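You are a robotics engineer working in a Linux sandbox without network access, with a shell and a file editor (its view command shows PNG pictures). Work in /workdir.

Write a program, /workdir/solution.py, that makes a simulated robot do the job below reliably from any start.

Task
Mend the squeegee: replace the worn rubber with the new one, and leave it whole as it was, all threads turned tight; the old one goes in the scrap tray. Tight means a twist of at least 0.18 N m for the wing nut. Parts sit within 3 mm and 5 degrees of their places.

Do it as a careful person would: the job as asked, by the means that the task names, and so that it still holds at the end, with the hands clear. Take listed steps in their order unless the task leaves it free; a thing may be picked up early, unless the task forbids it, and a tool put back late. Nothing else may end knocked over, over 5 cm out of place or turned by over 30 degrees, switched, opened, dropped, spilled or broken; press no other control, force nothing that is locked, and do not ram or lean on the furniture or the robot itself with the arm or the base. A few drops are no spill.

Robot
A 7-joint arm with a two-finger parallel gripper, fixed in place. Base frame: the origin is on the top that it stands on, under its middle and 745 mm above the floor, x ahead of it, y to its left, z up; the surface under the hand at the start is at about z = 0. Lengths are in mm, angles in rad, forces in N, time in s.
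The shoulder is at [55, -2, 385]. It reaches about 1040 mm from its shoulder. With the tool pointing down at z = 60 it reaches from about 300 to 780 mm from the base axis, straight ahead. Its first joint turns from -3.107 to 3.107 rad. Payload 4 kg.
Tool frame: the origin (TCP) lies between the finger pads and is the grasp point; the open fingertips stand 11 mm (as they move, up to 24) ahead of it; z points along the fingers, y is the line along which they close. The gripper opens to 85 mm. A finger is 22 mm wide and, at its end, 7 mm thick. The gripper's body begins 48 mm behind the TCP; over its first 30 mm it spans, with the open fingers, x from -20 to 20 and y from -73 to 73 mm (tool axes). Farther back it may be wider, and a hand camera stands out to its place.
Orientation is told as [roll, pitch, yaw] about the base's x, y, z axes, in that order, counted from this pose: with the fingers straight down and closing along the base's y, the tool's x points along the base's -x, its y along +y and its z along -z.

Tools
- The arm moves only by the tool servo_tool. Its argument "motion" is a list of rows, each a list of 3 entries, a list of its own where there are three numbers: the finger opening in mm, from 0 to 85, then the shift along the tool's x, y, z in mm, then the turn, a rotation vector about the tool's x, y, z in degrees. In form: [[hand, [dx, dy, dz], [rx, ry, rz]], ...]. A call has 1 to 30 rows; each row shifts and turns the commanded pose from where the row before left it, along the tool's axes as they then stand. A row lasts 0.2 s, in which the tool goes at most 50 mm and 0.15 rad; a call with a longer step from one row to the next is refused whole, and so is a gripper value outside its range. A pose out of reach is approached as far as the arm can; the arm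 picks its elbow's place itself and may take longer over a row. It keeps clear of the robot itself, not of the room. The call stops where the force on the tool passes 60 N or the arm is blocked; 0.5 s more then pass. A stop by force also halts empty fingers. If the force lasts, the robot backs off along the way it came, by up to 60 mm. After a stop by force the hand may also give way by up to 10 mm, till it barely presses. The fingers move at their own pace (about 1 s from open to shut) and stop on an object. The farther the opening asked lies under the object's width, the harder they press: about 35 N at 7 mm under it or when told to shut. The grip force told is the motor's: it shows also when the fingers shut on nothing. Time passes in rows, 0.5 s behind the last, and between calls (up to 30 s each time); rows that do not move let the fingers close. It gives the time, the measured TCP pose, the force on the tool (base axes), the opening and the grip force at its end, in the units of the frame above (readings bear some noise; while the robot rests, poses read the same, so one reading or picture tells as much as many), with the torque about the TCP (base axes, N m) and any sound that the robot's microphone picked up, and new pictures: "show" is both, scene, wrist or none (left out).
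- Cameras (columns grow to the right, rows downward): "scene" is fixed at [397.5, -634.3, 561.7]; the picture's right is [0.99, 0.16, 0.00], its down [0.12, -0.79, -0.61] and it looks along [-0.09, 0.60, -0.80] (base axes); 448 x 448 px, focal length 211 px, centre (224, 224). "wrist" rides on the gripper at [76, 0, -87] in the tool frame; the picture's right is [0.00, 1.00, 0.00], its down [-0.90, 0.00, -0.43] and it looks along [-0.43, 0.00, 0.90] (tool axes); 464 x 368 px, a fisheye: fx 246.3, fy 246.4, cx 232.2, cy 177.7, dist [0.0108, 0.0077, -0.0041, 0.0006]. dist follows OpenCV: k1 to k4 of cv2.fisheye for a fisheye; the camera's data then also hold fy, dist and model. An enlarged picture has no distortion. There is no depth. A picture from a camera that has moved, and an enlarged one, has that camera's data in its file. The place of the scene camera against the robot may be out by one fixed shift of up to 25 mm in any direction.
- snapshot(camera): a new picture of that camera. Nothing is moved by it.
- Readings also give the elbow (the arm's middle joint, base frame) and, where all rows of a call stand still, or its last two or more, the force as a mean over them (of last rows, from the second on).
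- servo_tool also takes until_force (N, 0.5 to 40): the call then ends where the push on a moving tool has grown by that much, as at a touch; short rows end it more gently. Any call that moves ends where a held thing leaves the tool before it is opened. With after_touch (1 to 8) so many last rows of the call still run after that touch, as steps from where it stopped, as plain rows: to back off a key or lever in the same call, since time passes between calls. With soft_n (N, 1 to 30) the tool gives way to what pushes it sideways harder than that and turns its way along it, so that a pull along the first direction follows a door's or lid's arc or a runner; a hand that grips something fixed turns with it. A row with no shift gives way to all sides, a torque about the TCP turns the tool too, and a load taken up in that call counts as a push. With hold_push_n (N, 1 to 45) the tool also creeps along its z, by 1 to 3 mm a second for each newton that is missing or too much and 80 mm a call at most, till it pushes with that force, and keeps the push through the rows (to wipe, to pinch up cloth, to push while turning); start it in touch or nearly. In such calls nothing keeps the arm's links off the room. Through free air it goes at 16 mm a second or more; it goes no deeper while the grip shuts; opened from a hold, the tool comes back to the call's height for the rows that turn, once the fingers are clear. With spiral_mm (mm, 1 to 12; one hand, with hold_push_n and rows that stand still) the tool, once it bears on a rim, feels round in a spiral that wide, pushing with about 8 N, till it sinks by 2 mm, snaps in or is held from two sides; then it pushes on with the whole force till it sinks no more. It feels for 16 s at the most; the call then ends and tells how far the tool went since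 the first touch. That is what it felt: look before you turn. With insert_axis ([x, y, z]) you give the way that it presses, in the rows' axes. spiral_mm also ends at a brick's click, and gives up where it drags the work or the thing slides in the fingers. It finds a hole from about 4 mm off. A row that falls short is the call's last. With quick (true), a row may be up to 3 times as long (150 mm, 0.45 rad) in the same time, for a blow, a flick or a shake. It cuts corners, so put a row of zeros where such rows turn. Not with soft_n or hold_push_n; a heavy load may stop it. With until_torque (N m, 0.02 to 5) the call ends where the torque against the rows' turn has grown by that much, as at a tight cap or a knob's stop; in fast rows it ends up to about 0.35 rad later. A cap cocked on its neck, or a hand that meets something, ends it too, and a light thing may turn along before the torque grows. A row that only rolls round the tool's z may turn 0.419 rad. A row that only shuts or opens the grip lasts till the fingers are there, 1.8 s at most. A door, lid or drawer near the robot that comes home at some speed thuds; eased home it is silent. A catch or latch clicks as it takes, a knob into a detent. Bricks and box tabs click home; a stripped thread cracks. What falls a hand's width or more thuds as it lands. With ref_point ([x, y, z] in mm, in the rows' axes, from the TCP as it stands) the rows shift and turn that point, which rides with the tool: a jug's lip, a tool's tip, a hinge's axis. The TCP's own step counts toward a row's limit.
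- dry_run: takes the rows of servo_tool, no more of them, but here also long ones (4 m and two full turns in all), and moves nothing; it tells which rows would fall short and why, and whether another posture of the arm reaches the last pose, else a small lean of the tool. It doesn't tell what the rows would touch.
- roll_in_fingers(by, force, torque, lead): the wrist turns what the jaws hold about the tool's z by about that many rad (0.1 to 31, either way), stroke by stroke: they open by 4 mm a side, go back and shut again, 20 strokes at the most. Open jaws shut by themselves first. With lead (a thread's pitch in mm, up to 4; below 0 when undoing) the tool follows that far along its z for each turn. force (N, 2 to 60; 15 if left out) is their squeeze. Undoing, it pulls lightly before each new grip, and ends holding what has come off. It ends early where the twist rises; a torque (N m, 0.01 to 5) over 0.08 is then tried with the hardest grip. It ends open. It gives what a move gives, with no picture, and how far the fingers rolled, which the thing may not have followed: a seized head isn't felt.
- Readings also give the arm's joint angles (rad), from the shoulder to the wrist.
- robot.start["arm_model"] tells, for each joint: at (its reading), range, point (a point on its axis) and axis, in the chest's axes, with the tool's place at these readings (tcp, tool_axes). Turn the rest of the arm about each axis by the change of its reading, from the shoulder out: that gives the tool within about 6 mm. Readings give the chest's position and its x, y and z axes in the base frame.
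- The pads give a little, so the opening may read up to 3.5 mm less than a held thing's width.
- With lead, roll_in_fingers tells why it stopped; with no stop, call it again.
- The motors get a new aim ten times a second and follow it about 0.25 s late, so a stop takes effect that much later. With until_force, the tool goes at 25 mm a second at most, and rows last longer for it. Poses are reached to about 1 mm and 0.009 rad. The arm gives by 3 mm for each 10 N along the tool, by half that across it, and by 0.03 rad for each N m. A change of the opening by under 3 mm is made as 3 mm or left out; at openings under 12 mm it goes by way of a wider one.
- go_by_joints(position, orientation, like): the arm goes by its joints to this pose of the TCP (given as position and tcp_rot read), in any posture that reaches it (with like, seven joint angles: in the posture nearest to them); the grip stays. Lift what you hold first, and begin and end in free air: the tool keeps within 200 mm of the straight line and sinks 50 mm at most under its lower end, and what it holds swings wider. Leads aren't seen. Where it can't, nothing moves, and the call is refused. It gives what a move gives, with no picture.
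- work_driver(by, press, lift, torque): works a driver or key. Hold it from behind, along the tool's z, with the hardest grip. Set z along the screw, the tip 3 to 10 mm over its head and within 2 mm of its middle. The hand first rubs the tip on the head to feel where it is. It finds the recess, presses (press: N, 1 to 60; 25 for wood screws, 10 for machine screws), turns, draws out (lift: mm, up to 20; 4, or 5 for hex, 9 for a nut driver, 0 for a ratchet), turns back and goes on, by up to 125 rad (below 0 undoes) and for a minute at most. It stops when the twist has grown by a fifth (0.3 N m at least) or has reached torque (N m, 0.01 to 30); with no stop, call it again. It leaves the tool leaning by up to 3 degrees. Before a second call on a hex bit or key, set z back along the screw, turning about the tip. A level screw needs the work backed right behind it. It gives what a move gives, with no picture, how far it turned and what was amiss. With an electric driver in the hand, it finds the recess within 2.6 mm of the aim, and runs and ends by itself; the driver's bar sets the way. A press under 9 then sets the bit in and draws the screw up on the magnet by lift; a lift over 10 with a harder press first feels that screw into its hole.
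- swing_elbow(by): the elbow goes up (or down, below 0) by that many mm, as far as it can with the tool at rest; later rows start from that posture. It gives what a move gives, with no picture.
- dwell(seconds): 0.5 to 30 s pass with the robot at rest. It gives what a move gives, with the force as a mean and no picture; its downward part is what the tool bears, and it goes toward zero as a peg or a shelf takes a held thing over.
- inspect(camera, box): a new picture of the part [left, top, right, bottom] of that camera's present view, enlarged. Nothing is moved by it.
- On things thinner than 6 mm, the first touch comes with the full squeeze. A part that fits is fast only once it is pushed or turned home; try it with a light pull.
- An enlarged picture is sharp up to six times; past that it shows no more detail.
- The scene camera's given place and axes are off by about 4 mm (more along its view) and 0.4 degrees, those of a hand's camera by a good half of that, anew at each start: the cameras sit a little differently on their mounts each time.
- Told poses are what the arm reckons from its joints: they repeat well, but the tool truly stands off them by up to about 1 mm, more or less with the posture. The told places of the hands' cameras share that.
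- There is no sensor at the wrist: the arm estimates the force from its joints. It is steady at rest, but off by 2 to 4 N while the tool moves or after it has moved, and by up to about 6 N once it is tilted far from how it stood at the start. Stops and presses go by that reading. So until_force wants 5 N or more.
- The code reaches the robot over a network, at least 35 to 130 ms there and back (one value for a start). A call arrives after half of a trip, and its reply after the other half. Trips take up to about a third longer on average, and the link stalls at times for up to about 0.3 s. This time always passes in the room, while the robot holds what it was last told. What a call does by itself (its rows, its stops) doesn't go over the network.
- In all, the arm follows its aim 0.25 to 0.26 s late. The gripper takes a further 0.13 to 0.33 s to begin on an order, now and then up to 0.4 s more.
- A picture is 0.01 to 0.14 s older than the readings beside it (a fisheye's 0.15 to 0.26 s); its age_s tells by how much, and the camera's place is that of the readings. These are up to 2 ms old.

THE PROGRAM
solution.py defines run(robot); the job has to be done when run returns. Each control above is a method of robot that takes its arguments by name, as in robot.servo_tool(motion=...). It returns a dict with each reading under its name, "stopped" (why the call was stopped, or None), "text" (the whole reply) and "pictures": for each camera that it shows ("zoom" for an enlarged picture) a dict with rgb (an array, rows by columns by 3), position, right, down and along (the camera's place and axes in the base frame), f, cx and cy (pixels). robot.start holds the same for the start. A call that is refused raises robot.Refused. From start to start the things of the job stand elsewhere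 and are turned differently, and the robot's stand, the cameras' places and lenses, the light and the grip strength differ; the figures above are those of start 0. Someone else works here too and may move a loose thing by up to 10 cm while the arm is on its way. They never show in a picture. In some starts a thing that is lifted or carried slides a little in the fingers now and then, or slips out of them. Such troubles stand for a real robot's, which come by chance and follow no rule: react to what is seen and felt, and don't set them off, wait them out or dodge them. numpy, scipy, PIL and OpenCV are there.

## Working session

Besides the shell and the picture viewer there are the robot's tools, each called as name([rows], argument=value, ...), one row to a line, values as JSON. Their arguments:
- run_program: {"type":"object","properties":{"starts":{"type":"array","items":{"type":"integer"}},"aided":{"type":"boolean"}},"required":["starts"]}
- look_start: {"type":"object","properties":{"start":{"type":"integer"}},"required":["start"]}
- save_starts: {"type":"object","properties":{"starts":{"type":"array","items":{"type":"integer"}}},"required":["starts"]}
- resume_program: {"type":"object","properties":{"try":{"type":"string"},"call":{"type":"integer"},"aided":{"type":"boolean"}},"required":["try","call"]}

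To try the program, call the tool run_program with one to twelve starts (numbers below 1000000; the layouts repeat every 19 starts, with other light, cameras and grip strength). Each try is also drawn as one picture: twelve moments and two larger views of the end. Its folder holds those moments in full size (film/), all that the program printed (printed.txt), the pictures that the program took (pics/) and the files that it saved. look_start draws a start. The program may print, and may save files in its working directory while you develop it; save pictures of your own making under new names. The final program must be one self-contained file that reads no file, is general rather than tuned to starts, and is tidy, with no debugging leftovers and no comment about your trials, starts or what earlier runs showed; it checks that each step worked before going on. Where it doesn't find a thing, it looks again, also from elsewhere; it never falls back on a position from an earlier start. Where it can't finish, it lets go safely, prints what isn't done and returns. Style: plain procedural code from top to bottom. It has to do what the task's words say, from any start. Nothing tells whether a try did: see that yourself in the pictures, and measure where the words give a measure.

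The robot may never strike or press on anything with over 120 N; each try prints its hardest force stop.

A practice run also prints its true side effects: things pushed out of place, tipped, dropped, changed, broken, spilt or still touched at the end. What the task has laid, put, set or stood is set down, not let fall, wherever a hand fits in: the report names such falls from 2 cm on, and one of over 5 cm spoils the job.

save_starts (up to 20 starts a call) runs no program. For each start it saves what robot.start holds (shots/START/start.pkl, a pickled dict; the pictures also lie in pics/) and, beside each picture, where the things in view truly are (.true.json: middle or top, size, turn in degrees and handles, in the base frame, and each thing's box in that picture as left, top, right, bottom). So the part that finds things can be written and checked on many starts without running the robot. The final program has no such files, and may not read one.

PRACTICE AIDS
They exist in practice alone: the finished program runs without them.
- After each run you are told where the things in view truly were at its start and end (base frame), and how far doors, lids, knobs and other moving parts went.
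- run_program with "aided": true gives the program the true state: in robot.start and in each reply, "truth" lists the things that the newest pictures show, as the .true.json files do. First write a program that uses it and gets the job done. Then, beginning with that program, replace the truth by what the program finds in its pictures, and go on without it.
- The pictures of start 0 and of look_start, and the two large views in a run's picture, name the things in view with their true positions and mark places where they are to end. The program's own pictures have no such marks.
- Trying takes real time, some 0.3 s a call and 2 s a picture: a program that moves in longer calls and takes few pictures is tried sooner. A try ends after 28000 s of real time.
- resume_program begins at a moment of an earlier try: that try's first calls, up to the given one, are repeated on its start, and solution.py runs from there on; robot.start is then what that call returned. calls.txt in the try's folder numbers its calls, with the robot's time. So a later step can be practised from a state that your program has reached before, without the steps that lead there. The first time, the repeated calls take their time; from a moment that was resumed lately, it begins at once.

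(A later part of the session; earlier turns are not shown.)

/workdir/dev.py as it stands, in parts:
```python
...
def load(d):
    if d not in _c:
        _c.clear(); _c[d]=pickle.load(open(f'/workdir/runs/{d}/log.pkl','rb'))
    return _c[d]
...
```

```bash
cd /workdir && sed -n 920,1162p solution.py
```

```text
# Taking and laying down. A held thing has its pose in the tool frame as "hold".

def in_reach(T, opening):
    above = T @ shift(0, 0, -36)
    poses = way_to(above, opening)[3::4] + [above, T]
    return "would fall short" not in arm["robot"].dry_run(motion=rows_through(poses[-30:], opening))


def take(thing, grasps):
    """Closes the fingers on the thing by the best grasp in reach, shunning those that missed. Tells whether they hold it.

    A grasp is its drawback, the tool's pose in the thing's frame, the opening to come with and the widths that the fingers may find."""
    def drawback(grasp):
        return grasp[0] + 12 * sum(near(thing["pose"] @ grasp[1], T, 0.3 * thing["span"], 4) for T in thing["misses"])

    untangle()
    best = sorted(grasps, key=drawback)[:60]
    _, grasp, opening, (thinnest, thickest) = next((g for g in best if in_reach(thing["pose"] @ g[1], g[2])), best[0])
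    T = thing["pose"] @ grasp
    if go_to(T @ shift(0, 0, -36), opening):
        if move(T @ shift(0, 0, -14), 5.0, until_force=9) or move(T, 2.0, until_force=7):
            move(here() @ shift(0, 0, -1))
        arm["load"], thing["hold"] = thing, np.linalg.inv(here()) @ thing["pose"]
        if near(here(), T, 4, 0.1) and thinnest < grip(0) < thickest:
            thing["gripped"] = arm["reply"]["grip_width"]
            return True
        let_go(opening)
    print(f"Missed {thing['name']}.")
    thing["misses"].append(T)
    return False


def holding():
    """Whether the load is still between the fingers. If it isn't, the hand opens and draws back."""
    if arm["load"] and abs(arm["reply"]["grip_width"] - arm["load"]["gripped"]) > max(2.0, 0.15 * arm["load"]["gripped"]):
        thing = arm["load"]
        print(f"Lost hold of {thing['name']}.")
        let_go(thing["gripped"] + 12)
        x, y, z = on_bench(thing["pose"])[:3, 3]
        level = min(z, BAR_SEAT) if abs(x) < 110 and -36 < y < 85 else 0.0
        thing["pose"] = flat([*thing["pose"][:2, 3], level], yaw_of(thing["pose"]))
    return arm["load"] is not None


def let_go(opening):
    arm["load"]["pose"], arm["load"] = here() @ arm["load"]["hold"], None
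    grip(min(opening, 85))
    move(raised(here() @ shift(0, 0, -20), 25), 20)


def give_up_load():
    """Lowers the load where it is till something bears it, and lets go."""
    if holding():
        move(raised(here(), -3 - apply(here(), load_points())[:, 2].min()), 4, until_force=7)
    if holding():
        let_go(arm["load"]["gripped"] + 12)


def lift(height):
    """Raises the load straight up till its lowest point is at that height."""
    if holding():
        move(raised(here(), max(0.0, height - apply(here(), load_points())[:, 2].min())), 8)
    return holding()


def carry(T):
    arrived = go_to(T, arm["hand"]) or holding() and untangle() and holding() and go_to(T, arm["hand"])
    return holding() and arrived


def lower(T, height, force):
    """Brings the tool down on T from that height till the load bears. Gives how far above T that was."""
    move(raised(T, height + 3), 12)
    move(raised(T, height))
    move(raised(T, -3), max(1.0, (height + 3) / 28), until_force=force)
    return here()[2, 3] - T[2, 3]


def outline(thing):
    """Points of the thing, in the bench's frame."""
    return apply(on_bench(thing["pose"]), thing["edges"][:, :3])


def wedged(thing):
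    """Whether the thing lies on the table with a part of it under the lip of a rubber on the squeegee."""
    points = outline(thing)
    raised_to_lip = apply(bench["frame"], points * [1, 1, 0] + (PLATE + 6) * UP)
    return points[:, 2].max() < PLATE + 6 and np.abs(points[:, 0]).min() < 110 and gaps(raised_to_lip, loose_solids(thing)).min() < 3


def free_stroke(T, way, solids):
    """Whether the shut hand has room to go that way from the pose."""
    return all(gaps(apply(T, hand_outline(0)) + part * way, solids).min() > -1 for part in np.linspace(0, 1.15, 12))


def rake(thing):
    """Presses the shut fingertips on the thing and draws it toward the front; a slab that stands on edge tips over.

    On the squeegee it needs a free way; on the table it may nudge others. Tells whether the fingers met the thing."""
    points, solids, frame = outline(thing), obstacles(thing), bench["frame"]
    (x, y, _), top = points.mean(0), points[:, 2].max()
    y, body, options = min(y, -49.5) if wedged(thing) else y, apply(frame, points) + 2 * UP, []
    allowed = np.minimum(gaps(body, solids), 0) - 0.5
    for quarter, angle, nearer in itertools.product(range(4), np.arange(-2, 3) * math.pi / 6, (0, 3, 6, 9)):
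        T = upright(at(x, y - nearer, top + tip_length(0))[:3, 3], yaw_of(frame) + quarter * math.pi / 2)
        way = rot(angle * UP) @ (-26 * frame[:3, 1])
        blocked = np.mean([np.any(gaps(body + part * way, solids) < allowed) for part in np.linspace(0, 1.15, 12)])
        if free_stroke(T, way, solids) and (not blocked or points[:, 2].min() < 14):
            options.append((2 * blocked + abs(angle) + nearer / 6 + strain(T, 0, solids), T, way))
    if not options:
        return False
    _, T, way = min(options, key=first)
    untangle()
    touched = go_to(raised(T, 40), 0) and not move(raised(T, 12), 12) and move(raised(T, -8), 1.5, until_force=7)
    if touched:
        pressing = raised(here(), -2.5)
        run_rows(rows_through([pressing, *line(pressing, shift(*way) @ pressing, 3)], 0))
        thing["pose"] = shift(*(0.75 * way)) @ thing["pose"]
    move(raised(here(), 35), 8)
    return bool(touched)


def shove(slab):
    """Rubber clings to the table too much to be raked. Pushes aslant on its end, which swings that end toward the front.

    Tells whether the fingers got there."""
    S, solids, options = slab["pose"], obstacles(slab), []
    for end, across, quarter in itertools.product((-1, 1), (-0.2, 0, 0.2), range(4)):
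        start = apply(S, [end * 126, slab["middle"] + across * slab["width"], 3 + tip_length(0)])
        T, way = upright(start, yaw_of(S) + quarter * math.pi / 2), -40 * end * S[:3, 0] - 28 * bench["frame"][:3, 1]
        if free_stroke(T, way, solids):
            options.append((strain(T, 0, solids) - on_bench(T)[1, 3] / 10, T, way))
    if not options:
        return False
    _, T, way = min(options, key=first)
    untangle()
    down = go_to(raised(T, 40), 0) and not move(T, 3, until_force=9)
    if down:
        move(shift(*way) @ T, 3, until_force=20)
        slab["pose"] = shift(*(0.5 * way)) @ S
        move(shift(*(-0.08 * way)) @ here())
    move(raised(here(), 45), 8)
    return down


def check_hold(slab):
    """Measures how the slab lies in the fingers now. Tells whether it could be made out."""
    if not holding():
        return False
    squeeze = shift(0, slab["middle"], 0) @ np.diag([1, slab["gripped"] / slab["width"], 1, 1]) @ shift(0, -slab["middle"], 0)
    model, guess, freedom = placed(slab, squeeze), here() @ slab["hold"], [5, 1.5, 3, 0.03, 0.08, 0.015]
    score, T = polish(model, guess, [look(apply(guess, slab["edges"][:, :3]))], freedom, 2.5)
    if score < 0.8:
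        slid = [guess @ shift(0, 0, z) @ turn(0, a, 0) for z in (-4, 0, 4) for a in np.arange(-6, 7) * 0.06]
        _, guess = best_fit(model, slid, wide_view("wrist"), 100, 2.0, freedom)
        score, T = max((score, T), polish(model, guess, [look(apply(guess, slab["edges"][:, :3]))], freedom, 2.5), key=first)
    if score > 0.6:
        slab["hold"] = np.linalg.inv(here()) @ T
    return score > 0.6


def slab_grasps(slab):
    """Grasps across the slab, each with its drawback. If the slab leans, the fingers may stand steeper than its sides."""
    slope = slab["pose"][2, 1]
    low_edge = -math.copysign(slab["width"] / 2, slope)
    slants = list(itertools.product((0, 0.12, 0.24, 0.36, 0.48), (1.6, 5.0))) if abs(slope) > 0.3 else [(0, 1.6)]
    for side, lean, along, (roll, rise) in itertools.product((0, math.pi), np.arange(-5, 6) * 0.08, np.arange(-75, 76, 15), slants):
        edge = shift(along, slab["middle"] + low_edge, rise + 11 * abs(math.sin(lean)))
        grasp = edge @ turn(-math.copysign(roll, slope), 0, 0) @ shift(0, -low_edge, 0) @ turn(0, lean, 0)
        yield 15 * abs(lean) + abs(along) / 6 + 8 * roll + rise, grasp @ upright([0, 0, tip_length(slab["width"] - 1)], side)


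def slide_on_studs(slab, goal):
    """Feels the slab's holes onto the studs. Tells whether it went down."""
    height = STUD_TOP + 3 - goal[2, 3]
    for x, y, a in ((0, 0, 0), (1, 0, 0), (-1, 0, 0), (0, 1, 0), (0, -1, 0), (0, 0, 1), (0, 0, -1),
                    (1, 1, 0), (-1, -1, 0), (1, -1, 0), (-1, 1, 0)):
        if not check_hold(slab):
            return False
        if lower(goal @ flat([1.3 * x, 1.3 * y, 0], 0.015 * a) @ np.linalg.inv(slab["hold"]), height, 10) < height - 12:
            return holding()
        if not lift(CARRY_HEIGHT):
            return False
    return False


def hover(slab, place):
    return carry(raised(place, CARRY_HEIGHT - place[2, 3]) @ np.linalg.inv(slab["hold"]))


def set_down(slab, place):
    """Lays the held slab down level at the place below it. Tells whether it came to rest there."""
    check_hold(slab)
    return holding() and lower(place @ np.linalg.inv(slab["hold"]), 30, 7) < 8 and holding()


def by_studs(T):
    return near(T, at(0, 0, BAR_SEAT), 15, 4)


def draw_up(slab):
    """Lifts the held slab. One that sits cocked on the studs is set level first, or it would jam and take the squeegee along."""
    S = slab["pose"]
    if by_studs(S) and tilt_of(S) > 0.04:
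        high_corner = 110 * abs(S[2, 0]) + slab["width"] / 2 * abs(S[2, 1])
        move(flat(S[:3, 3] + high_corner * UP, yaw_of(S)) @ np.linalg.inv(slab["hold"]), 1.5)
    return lift(CARRY_HEIGHT)


def transfer(slab, goals):
    """Takes the slab to one of the goals, or else to a spare place. Tells whether it was laid at a goal."""
    spare = bare_place(-90, -170, 125, 50)
    S, solids, width = find(slab), obstacles(slab), slab["width"]
    opening, spares = width + (7 if by_studs(S) else 11), [spare @ turn(0, 0, a) for a in (0, math.pi)]

    def easiest(places, grasp):
        return min(((strain(T @ grasp, width, solids), T) for T in places), key=first)

    grasps = [(cost + strain(S @ G, opening, solids) + min(easiest(goals, G)[0], 25 + easiest(spares, G)[0]), G, opening,
               (width - 5, width + 3)) for cost, G in slab_grasps(slab) if clearance(S @ G, opening, solids) > -2.5]
    if not grasps or wedged(slab) or tilt_of(S) > 1.1:
        clings = "rubber" in slab["name"] and outline(slab)[:, 2].max() < 14
        if not (clings and shove(slab)):
            rake(slab)
        return False
    if not take(slab, grasps) or not draw_up(slab):
        return False
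    (effort, goal), (_, spare) = (easiest(places, np.linalg.inv(slab["hold"])) for places in (goals, spares))
    laid = effort < 30 and hover(slab, goal) and (slide_on_studs if by_studs(goal) else set_down)(slab, goal)
    if laid or lift(CARRY_HEIGHT) and hover(slab, spare) and set_down(slab, spare):
        let_go(width + 6)
    give_up_load()
    return laid


# The wing nuts. The fingers take a nut by its wings, with the TCP at NUT_GRIP above its underside.

NUT_GRIP, NUT_FREE, PITCH = 36.0, 51.3, 1.0
FIRM_TWIST = 0.3  # N m: the 0.18 asked for, and room for the noise of the reading
```

```bash
cd /workdir && awk '$2>=660 && $2<=850' runs/042_start990/calls.txt | awk '{printf "%s:%s:%s  ", $1,$2,$4} END{print ""}'; ls runs/042_start990/pics | wc -l; ls runs/042_start990/pics | grep png | tr '\n' ' ' | cut -c1-4000
```

```text
347:660.8:dwell  348:660.8:inspect  349:662.1:servo_tool  350:663.2:dwell  351:663.3:inspect  352:665.6:servo_tool  353:666.6:dwell  354:666.7:inspect  355:667.7:servo_tool  356:668.8:dwell  357:668.8:inspect  358:672.5:servo_tool  359:673.5:dwell  360:673.6:inspect  361:679.0:servo_tool  362:680.1:dwell  363:680.1:inspect  364:684.1:servo_tool  365:685.2:dwell  366:685.3:snapshot  367:688.8:servo_tool  368:689.8:dwell  369:689.9:inspect  370:690.9:servo_tool  371:692.0:dwell  372:692.0:inspect  373:695.1:dry_run  374:697.6:servo_tool  375:699.2:servo_tool  376:701.5:servo_tool  377:704.0:servo_tool  378:705.8:servo_tool  379:707.1:servo_tool  380:713.1:servo_tool  381:714.8:go_by_joints  382:718.8:servo_tool  383:719.8:dwell  384:719.9:inspect  385:721.0:servo_tool  386:722.0:dwell  387:722.1:inspect  388:726.4:servo_tool  389:727.4:dwell  390:727.5:inspect  391:732.9:servo_tool  392:734.0:dwell  393:734.0:inspect  394:738.0:servo_tool  395:739.1:dwell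  396:739.1:snapshot  397:742.6:servo_tool  398:743.7:dwell  399:743.8:inspect  400:745.0:servo_tool  401:746.0:dwell  402:746.1:inspect  403:748.9:dry_run  404:755.6:servo_tool  405:757.2:servo_tool  406:759.4:servo_tool  407:761.3:servo_tool  408:763.5:servo_tool  409:764.7:servo_tool  410:771.4:servo_tool  411:774.5:servo_tool  412:775.8:go_by_joints  413:779.9:servo_tool  414:780.9:dwell  415:781.0:inspect  416:782.2:servo_tool  417:783.2:dwell  418:783.3:inspect  419:787.8:servo_tool  420:788.9:dwell  421:789.1:inspect  422:794.5:servo_tool  423:795.5:dwell  424:795.6:inspect  425:799.6:servo_tool  426:800.6:dwell  427:800.7:snapshot  428:803.6:servo_tool  429:804.6:dwell  430:804.7:inspect  431:805.9:servo_tool  432:807.0:dwell  433:807.0:inspect  434:809.9:dry_run  435:812.4:servo_tool  436:814.0:servo_tool  437:815.9:servo_tool  438:818.3:servo_tool  439:820.5:servo_tool  440:821.6:servo_tool  441:826.9:servo_tool  442:829.3:go_by_joints  443:833.0:servo_tool  444:834.1:dwell  445:834.2:inspect  446:835.4:servo_tool  447:836.4:dwell  448:836.5:inspect  449:840.7:servo_tool  450:841.7:dwell  451:841.8:inspect  452:847.2:servo_tool  453:848.3:dwell  454:848.3:inspect  
224
000_scene.png 000_wrist.png 003_scene.png 005_zoom.png 007_zoom.png 011_zoom.png 015_zoom.png 019_zoom.png 023_zoom.png 027_zoom.png 031_wrist.png 033_scene.png 036_zoom.png 040_zoom.png 044_wrist.png 046_scene.png 050_zoom.png 053_zoom.png 057_zoom.png 060_zoom.png 064_zoom.png 067_zoom.png 071_wrist.png 075_zoom.png 078_zoom.png 153_zoom.png 157_zoom.png 160_zoom.png 163_zoom.png 167_wrist.png 170_zoom.png 173_zoom.png 241_zoom.png 244_zoom.png 248_zoom.png 251_zoom.png 254_wrist.png 257_zoom.png 260_zoom.png 326_zoom.png 329_zoom.png 332_wrist.png 335_wrist.png 338_zoom.png 341_zoom.png 351_zoom.png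 359_zoom.png 362_zoom.png 365_zoom.png 369_zoom.png 372_wrist.png 375_zoom.png 378_zoom.png 387_zoom.png 396_zoom.png 399_zoom.png 402_zoom.png 405_zoom.png 408_zoom.png 411_zoom.png 414_wrist.png 418_zoom.png 421_zoom.png 433_zoom.png 436_zoom.png 440_zoom.png 443_zoom.png 446_wrist.png 449_zoom.png 452_zoom.png 466_zoom.png 469_zoom.png 472_zoom.png 475_zoom.png 478_wrist.png 481_zoom.png 485_zoom.png 497_zoom.png 500_zoom.png 503_zoom.png 506_zoom.png 510_wrist.png 513_zoom.png 516_zoom.png 526_zoom.png 535_zoom.png 538_zoom.png 541_zoom.png 544_zoom.png 547_wrist.png 550_zoom.png 553_zoom.png 562_zoom.png 571_zoom.png 574_zoom.png 577_zoom.png 580_zoom.png 589_zoom.png 656_zoom.png 659_zoom.png 662_zoom.png 665_zoom.png 674_zoom.png 747_zoom.png 750_zoom.png 754_zoom.png 757_zoom.png 766_zoom.png 843_zoom.png 846_zoom.png 849_zoom.png 852_zoom.png 
```

```bash
cd /workdir && sed -n 1391,1481p solution.py; python3 - <<'E'
from PIL import Image, ImageDraw
names=['372_wrist','375_zoom','378_zoom','402_zoom','405_zoom','408_zoom','411_zoom','414_wrist','418_zoom','421_zoom','446_wrist','449_zoom','452_zoom','478_wrist','481_zoom','485_zoom']
W=Image.new('RGB',(4*400,4*320))
for i,n in enumerate(names):
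    im=Image.open(f'runs/042_start990/pics/{n}.png').convert('RGB'); im.thumbnail((400,320))
    ImageDraw.Draw(im).text((4,4),n,fill=(255,255,0))
    W.paste(im,((i%4)*400,(i//4)*320))
W.save('/tmp/m990.png')
E
```

```text
def park_slab(slab, x, y):
    for _ in range(10):
        transfer(slab, [bare_place(x, y, 125, slab["width"] / 2 + 20) @ shift(0, -slab["middle"], 0)])
        S = find(slab)
        if S[2, 3] < 4 and tilt_of(S) < 0.08 and outline(slab)[:, 1].max() < -56:
            return
    raise RuntimeError(f"{slab['name']} can't be set aside")


def scrap(rubber, tray):
    for attempt in range(10):
        T = find(tray)
        laid = transfer(rubber, [T @ turn(0, 0, a) @ shift(0, -rubber["middle"], TRAY_FLOOR) for a in (0, math.pi)])
        points = apply(np.linalg.inv(find(tray)) @ find(rubber), rubber["edges"][:, :3])
        if np.all(np.abs(points) < [135, 55, 22]) and (laid or attempt > 1):
            return
    raise RuntimeError("the worn rubber doesn't get into the tray")


def fit_slab(slab, level, below):
    measure_squeegee(below)
    for _ in range(10):
        transfer(slab, [at(0, 0, level)])
        if near(find(slab), at(0, 0, level), 3.5, 0.06):
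            return
        if not near(slab["pose"], at(0, 0, level), 150, 4):
            measure_squeegee(below)
    raise RuntimeError(f"{slab['name']} doesn't go onto the studs")


def fit_nut(nut, x):
    """Screws the nut tight on the stud. Gives False if the nut gets out of reach."""
    for _ in range(7):
        if not park_nut(nut):
            return False
        grip_point = set_on_stud(nut, at(x, 0, NUT_SEAT))
        if grip_point is not None:
            tight = screw_down(nut, grip_point)
            let_go(42)
            if locate(nut) and tight and on_stud(nut["pose"]) and nut["pose"][2, 3] < NUT_SEAT + 2:
                return True
    raise RuntimeError("a wing nut doesn't come tight")


STEPS = ["take off the wing nuts", "take off the clamp bar", "put the worn rubber in the tray",
         "fit the new rubber", "fit the clamp bar", "screw the wing nuts tight", "check the squeegee"]


def mend(done):
    """Does the job and counts the steps. A nut that strays under the rubber or behind the bar is fetched while these are off."""
    find_squeegee()
    calibrate()
    old, bar = add_thing(OLD_RUBBER, at(0, 0, PLATE)), add_thing(BAR, at(0, 0, BAR_SEAT))
    nuts = [add_thing(dict(NUT, parking=(100 + 0.75 * x, -105)), at(x, 0, NUT_SEAT)) for x in STUDS]
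    tray, new = discover(TRAY, RED), discover(NEW_RUBBER, GREEN)
    strays = [nut for nut in nuts if not park_nut(nut)]
    done["steps"] = 1
    park_slab(bar, 95, -175)
    strays = [nut for nut in strays if not park_nut(nut)]
    done["steps"] = 2
    scrap(old, tray)
    for _ in range(3):
        done["steps"] = 3
        if not all(park_nut(nut) for nut in strays):
            break
        fit_slab(new, PLATE, assembly(None))
        done["steps"] = 4
        fit_slab(bar, BAR_SEAT, assembly(NEW_RUBBER))
        done["steps"] = 5
        if all(fit_nut(nut, x) for nut, x in zip(nuts, STUDS)):
            done["steps"] = 6
            measure_squeegee(assembly(NEW_RUBBER, bar=True, nuts=True))
            return
        done["steps"] = 3
        strays = [nut for nut in nuts if not park_nut(nut)]
        park_slab(bar, 95, -175)
        park_slab(new, -170, -170)
    raise RuntimeError("a wing nut can't be found or reached")


def run(robot):
    begin(robot)
    set_up_cameras(robot.start["pictures"])
    done = {"steps": 0}
    try:
        mend(done)
        print("The squeegee is mended.")
    except (RuntimeError, ValueError, robot.Refused) as trouble:
        print(f"Stopped, because {trouble}. Not done: {', '.join(STEPS[done['steps']:])}.")
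        give_up_load()
    move(raised(here(), max(0.0, 220 - here()[2, 3])))
```

View /tmp/m990.png

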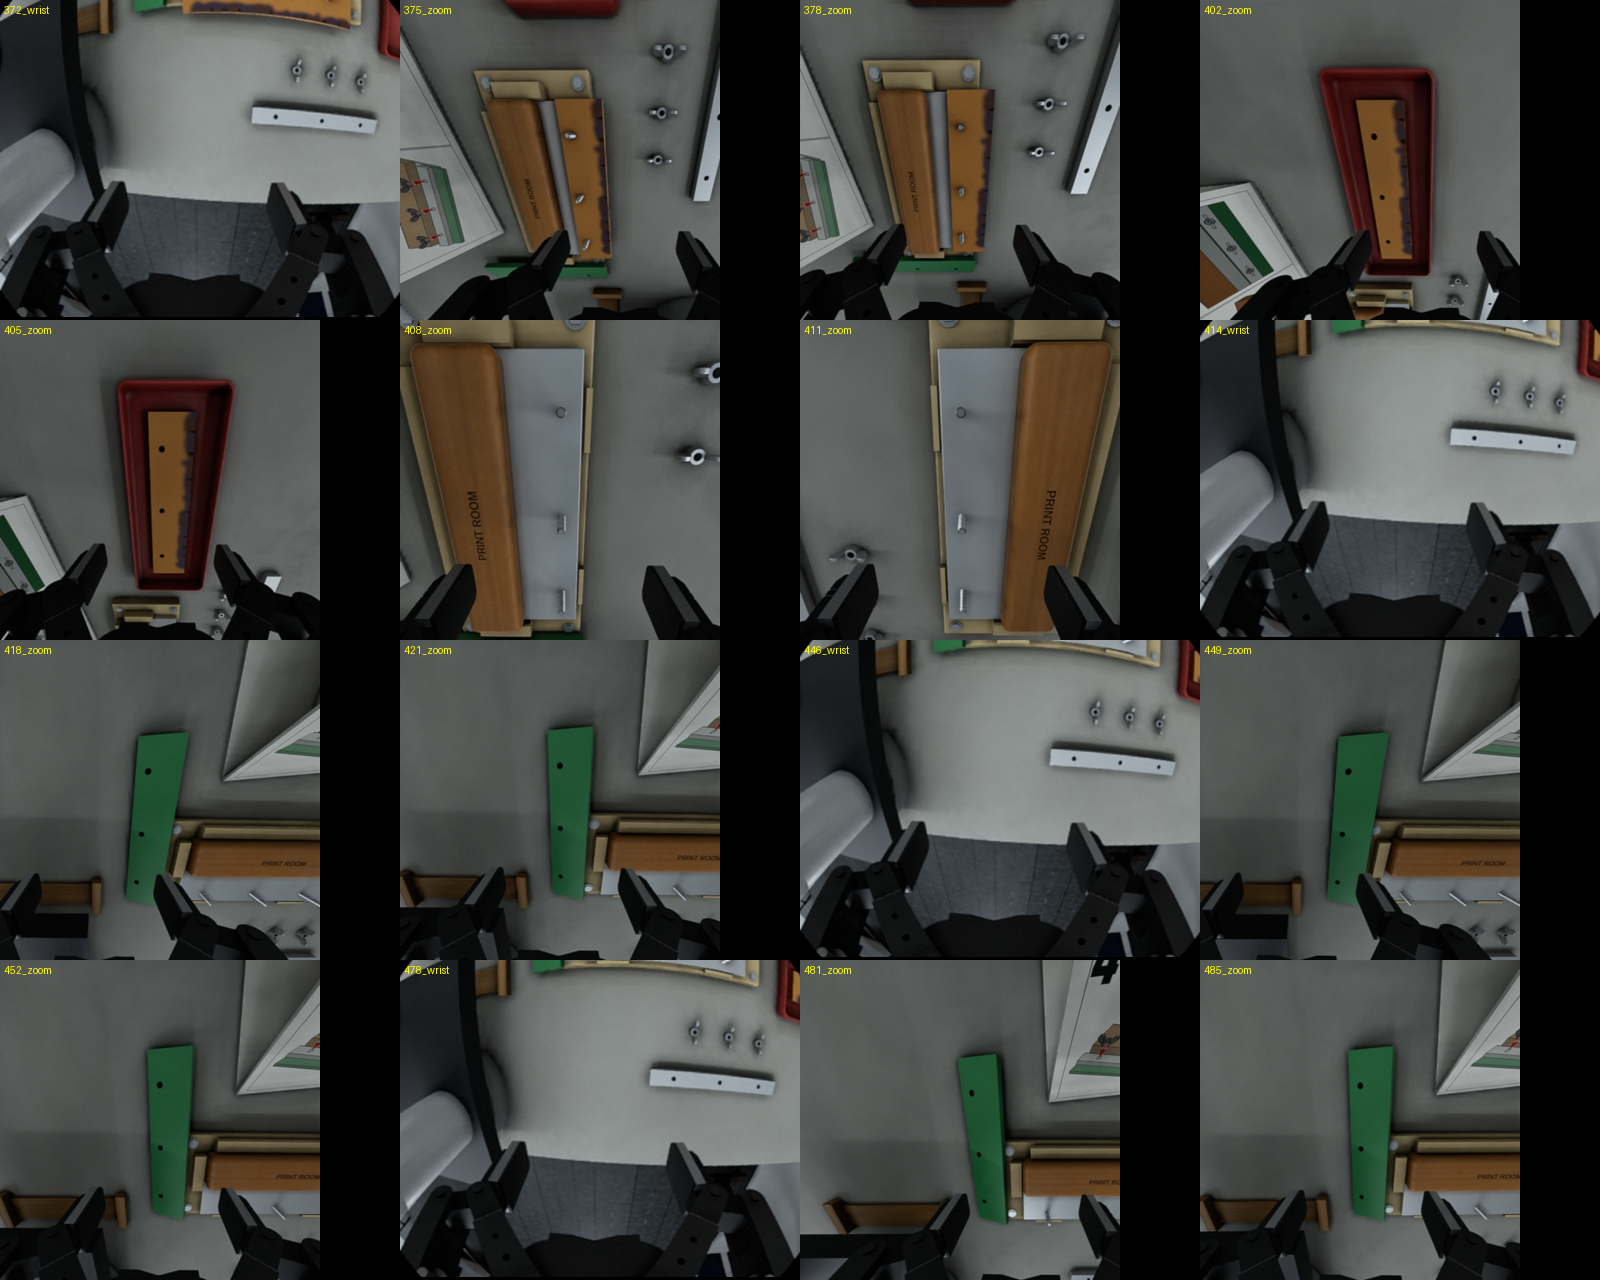

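```bash
cd /workdir && python3 - <<'E'
from PIL import Image, ImageDraw
names=['000_scene','003_scene','033_scene','046_scene','000_wrist','031_wrist','044_wrist','071_wrist','050_zoom','053_zoom','057_zoom','167_wrist']
W=Image.new('RGB',(4*448,3*400))
for i,n in enumerate(names):
    im=Image.open(f'runs/042_start990/pics/{n}.png').convert('RGB'); im.thumbnail((448,400))
    ImageDraw.Draw(im).text((4,4),n,fill=(255,255,0))
    W.paste(im,((i%4)*448,(i//4)*400))
W.save('/tmp/m990b.png')
E
python3 - <<'E'
import json,glob
for f in sorted(glob.glob('/workdir/runs/042_start990/pics/0[0-7]*.json')):
    d=json.load(open(f)); print(f.split('/')[-1], [round(v) for v in d.get('position',[])])
E
```

```text
000_scene.json [223, -624, 579]
000_wrist.json [299, 333, 354]
003_scene.json [223, -624, 579]
005_zoom.json [223, -624, 579]
007_zoom.json [223, -624, 579]
011_zoom.json [358, 262, 367]
015_zoom.json [290, 194, 212]
019_zoom.json [342, 289, 212]
023_zoom.json [436, 239, 211]
027_zoom.json [385, 144, 213]
031_wrist.json [380, 178, 384]
033_scene.json [223, -624, 579]
036_zoom.json [736, 132, 287]
040_zoom.json [736, 216, 287]
044_wrist.json [382, 175, 385]
046_scene.json [223, -624, 579]
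050_zoom.json [280, 299, 201]
053_zoom.json [280, 241, 202]
057_zoom.json [130, 367, 214]
060_zoom.json [188, 368, 216]
064_zoom.json [362, 168, 208]
067_zoom.json [362, 216, 208]
071_wrist.json [406, 186, 306]
075_zoom.json [363, 167, 208]
078_zoom.json [361, 215, 209]
```

View /tmp/m990b.png

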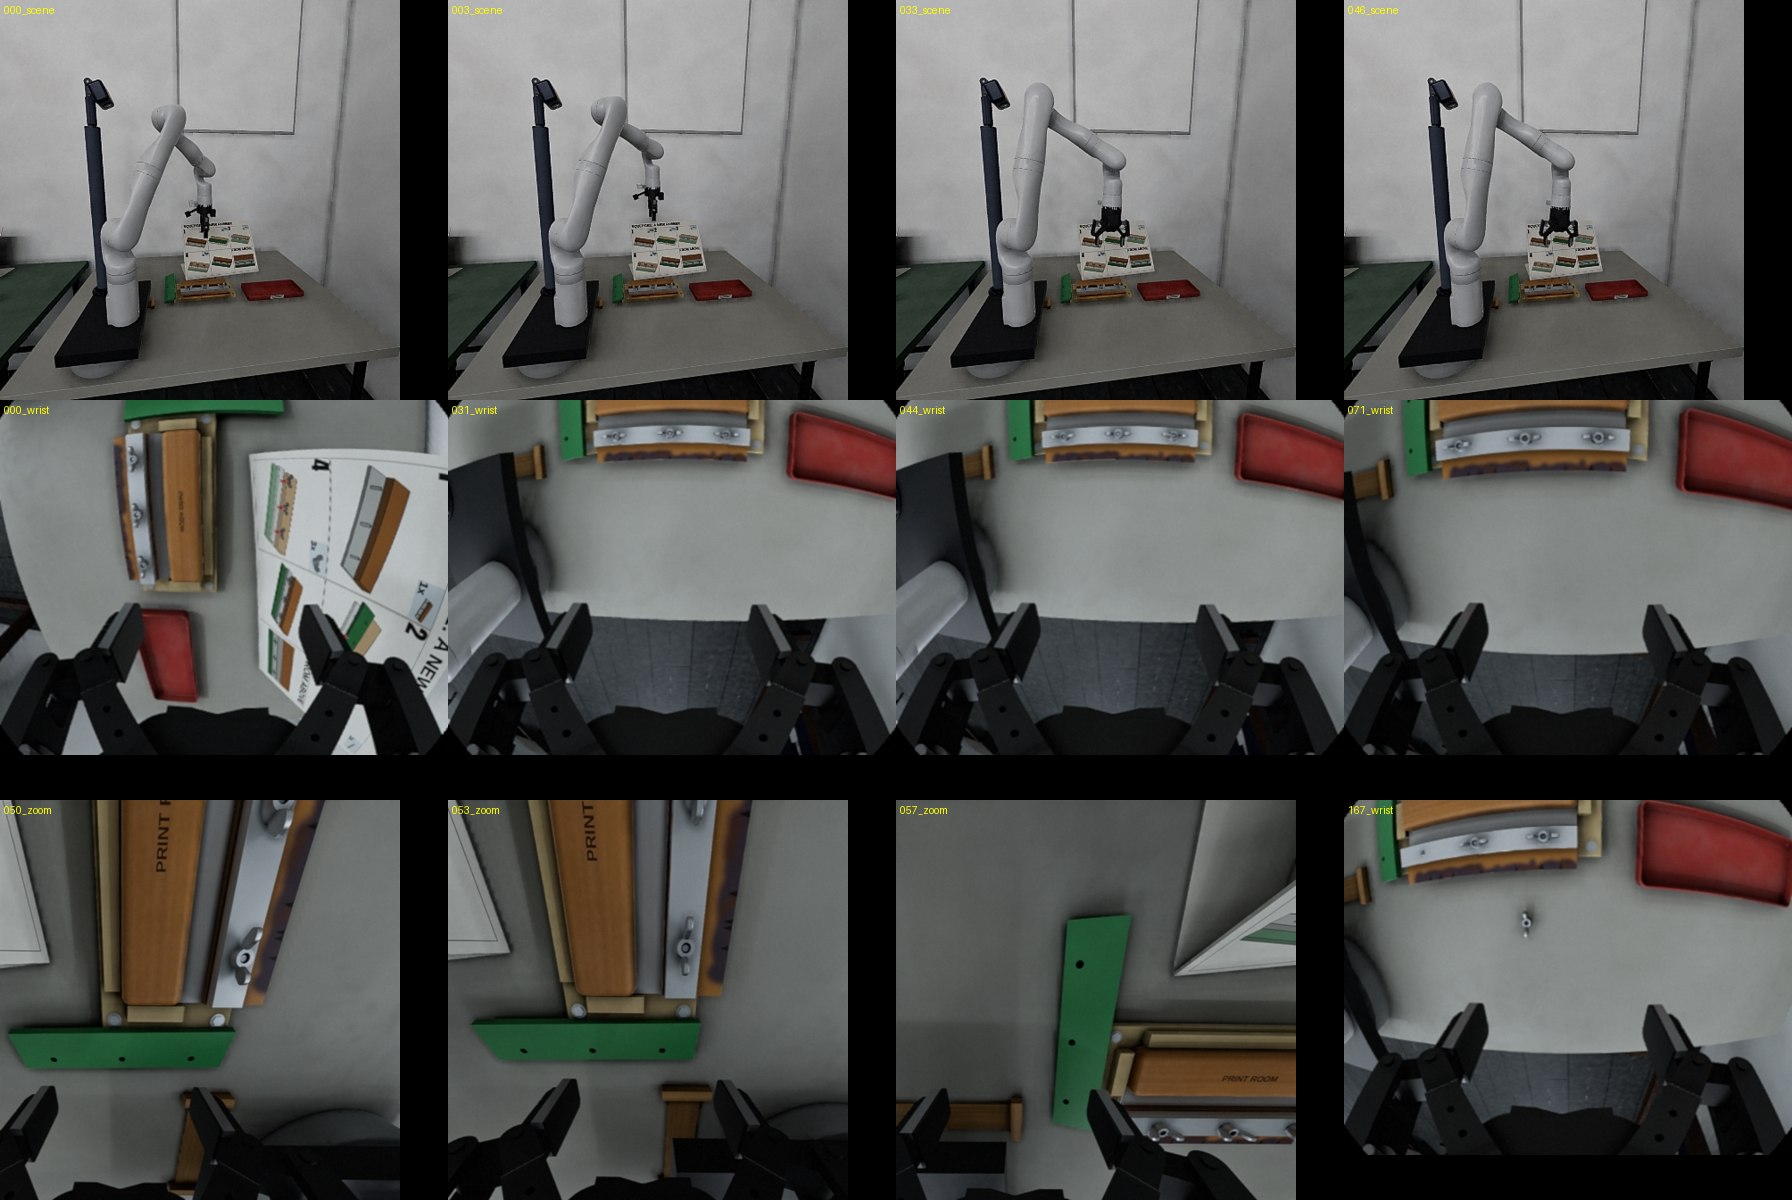

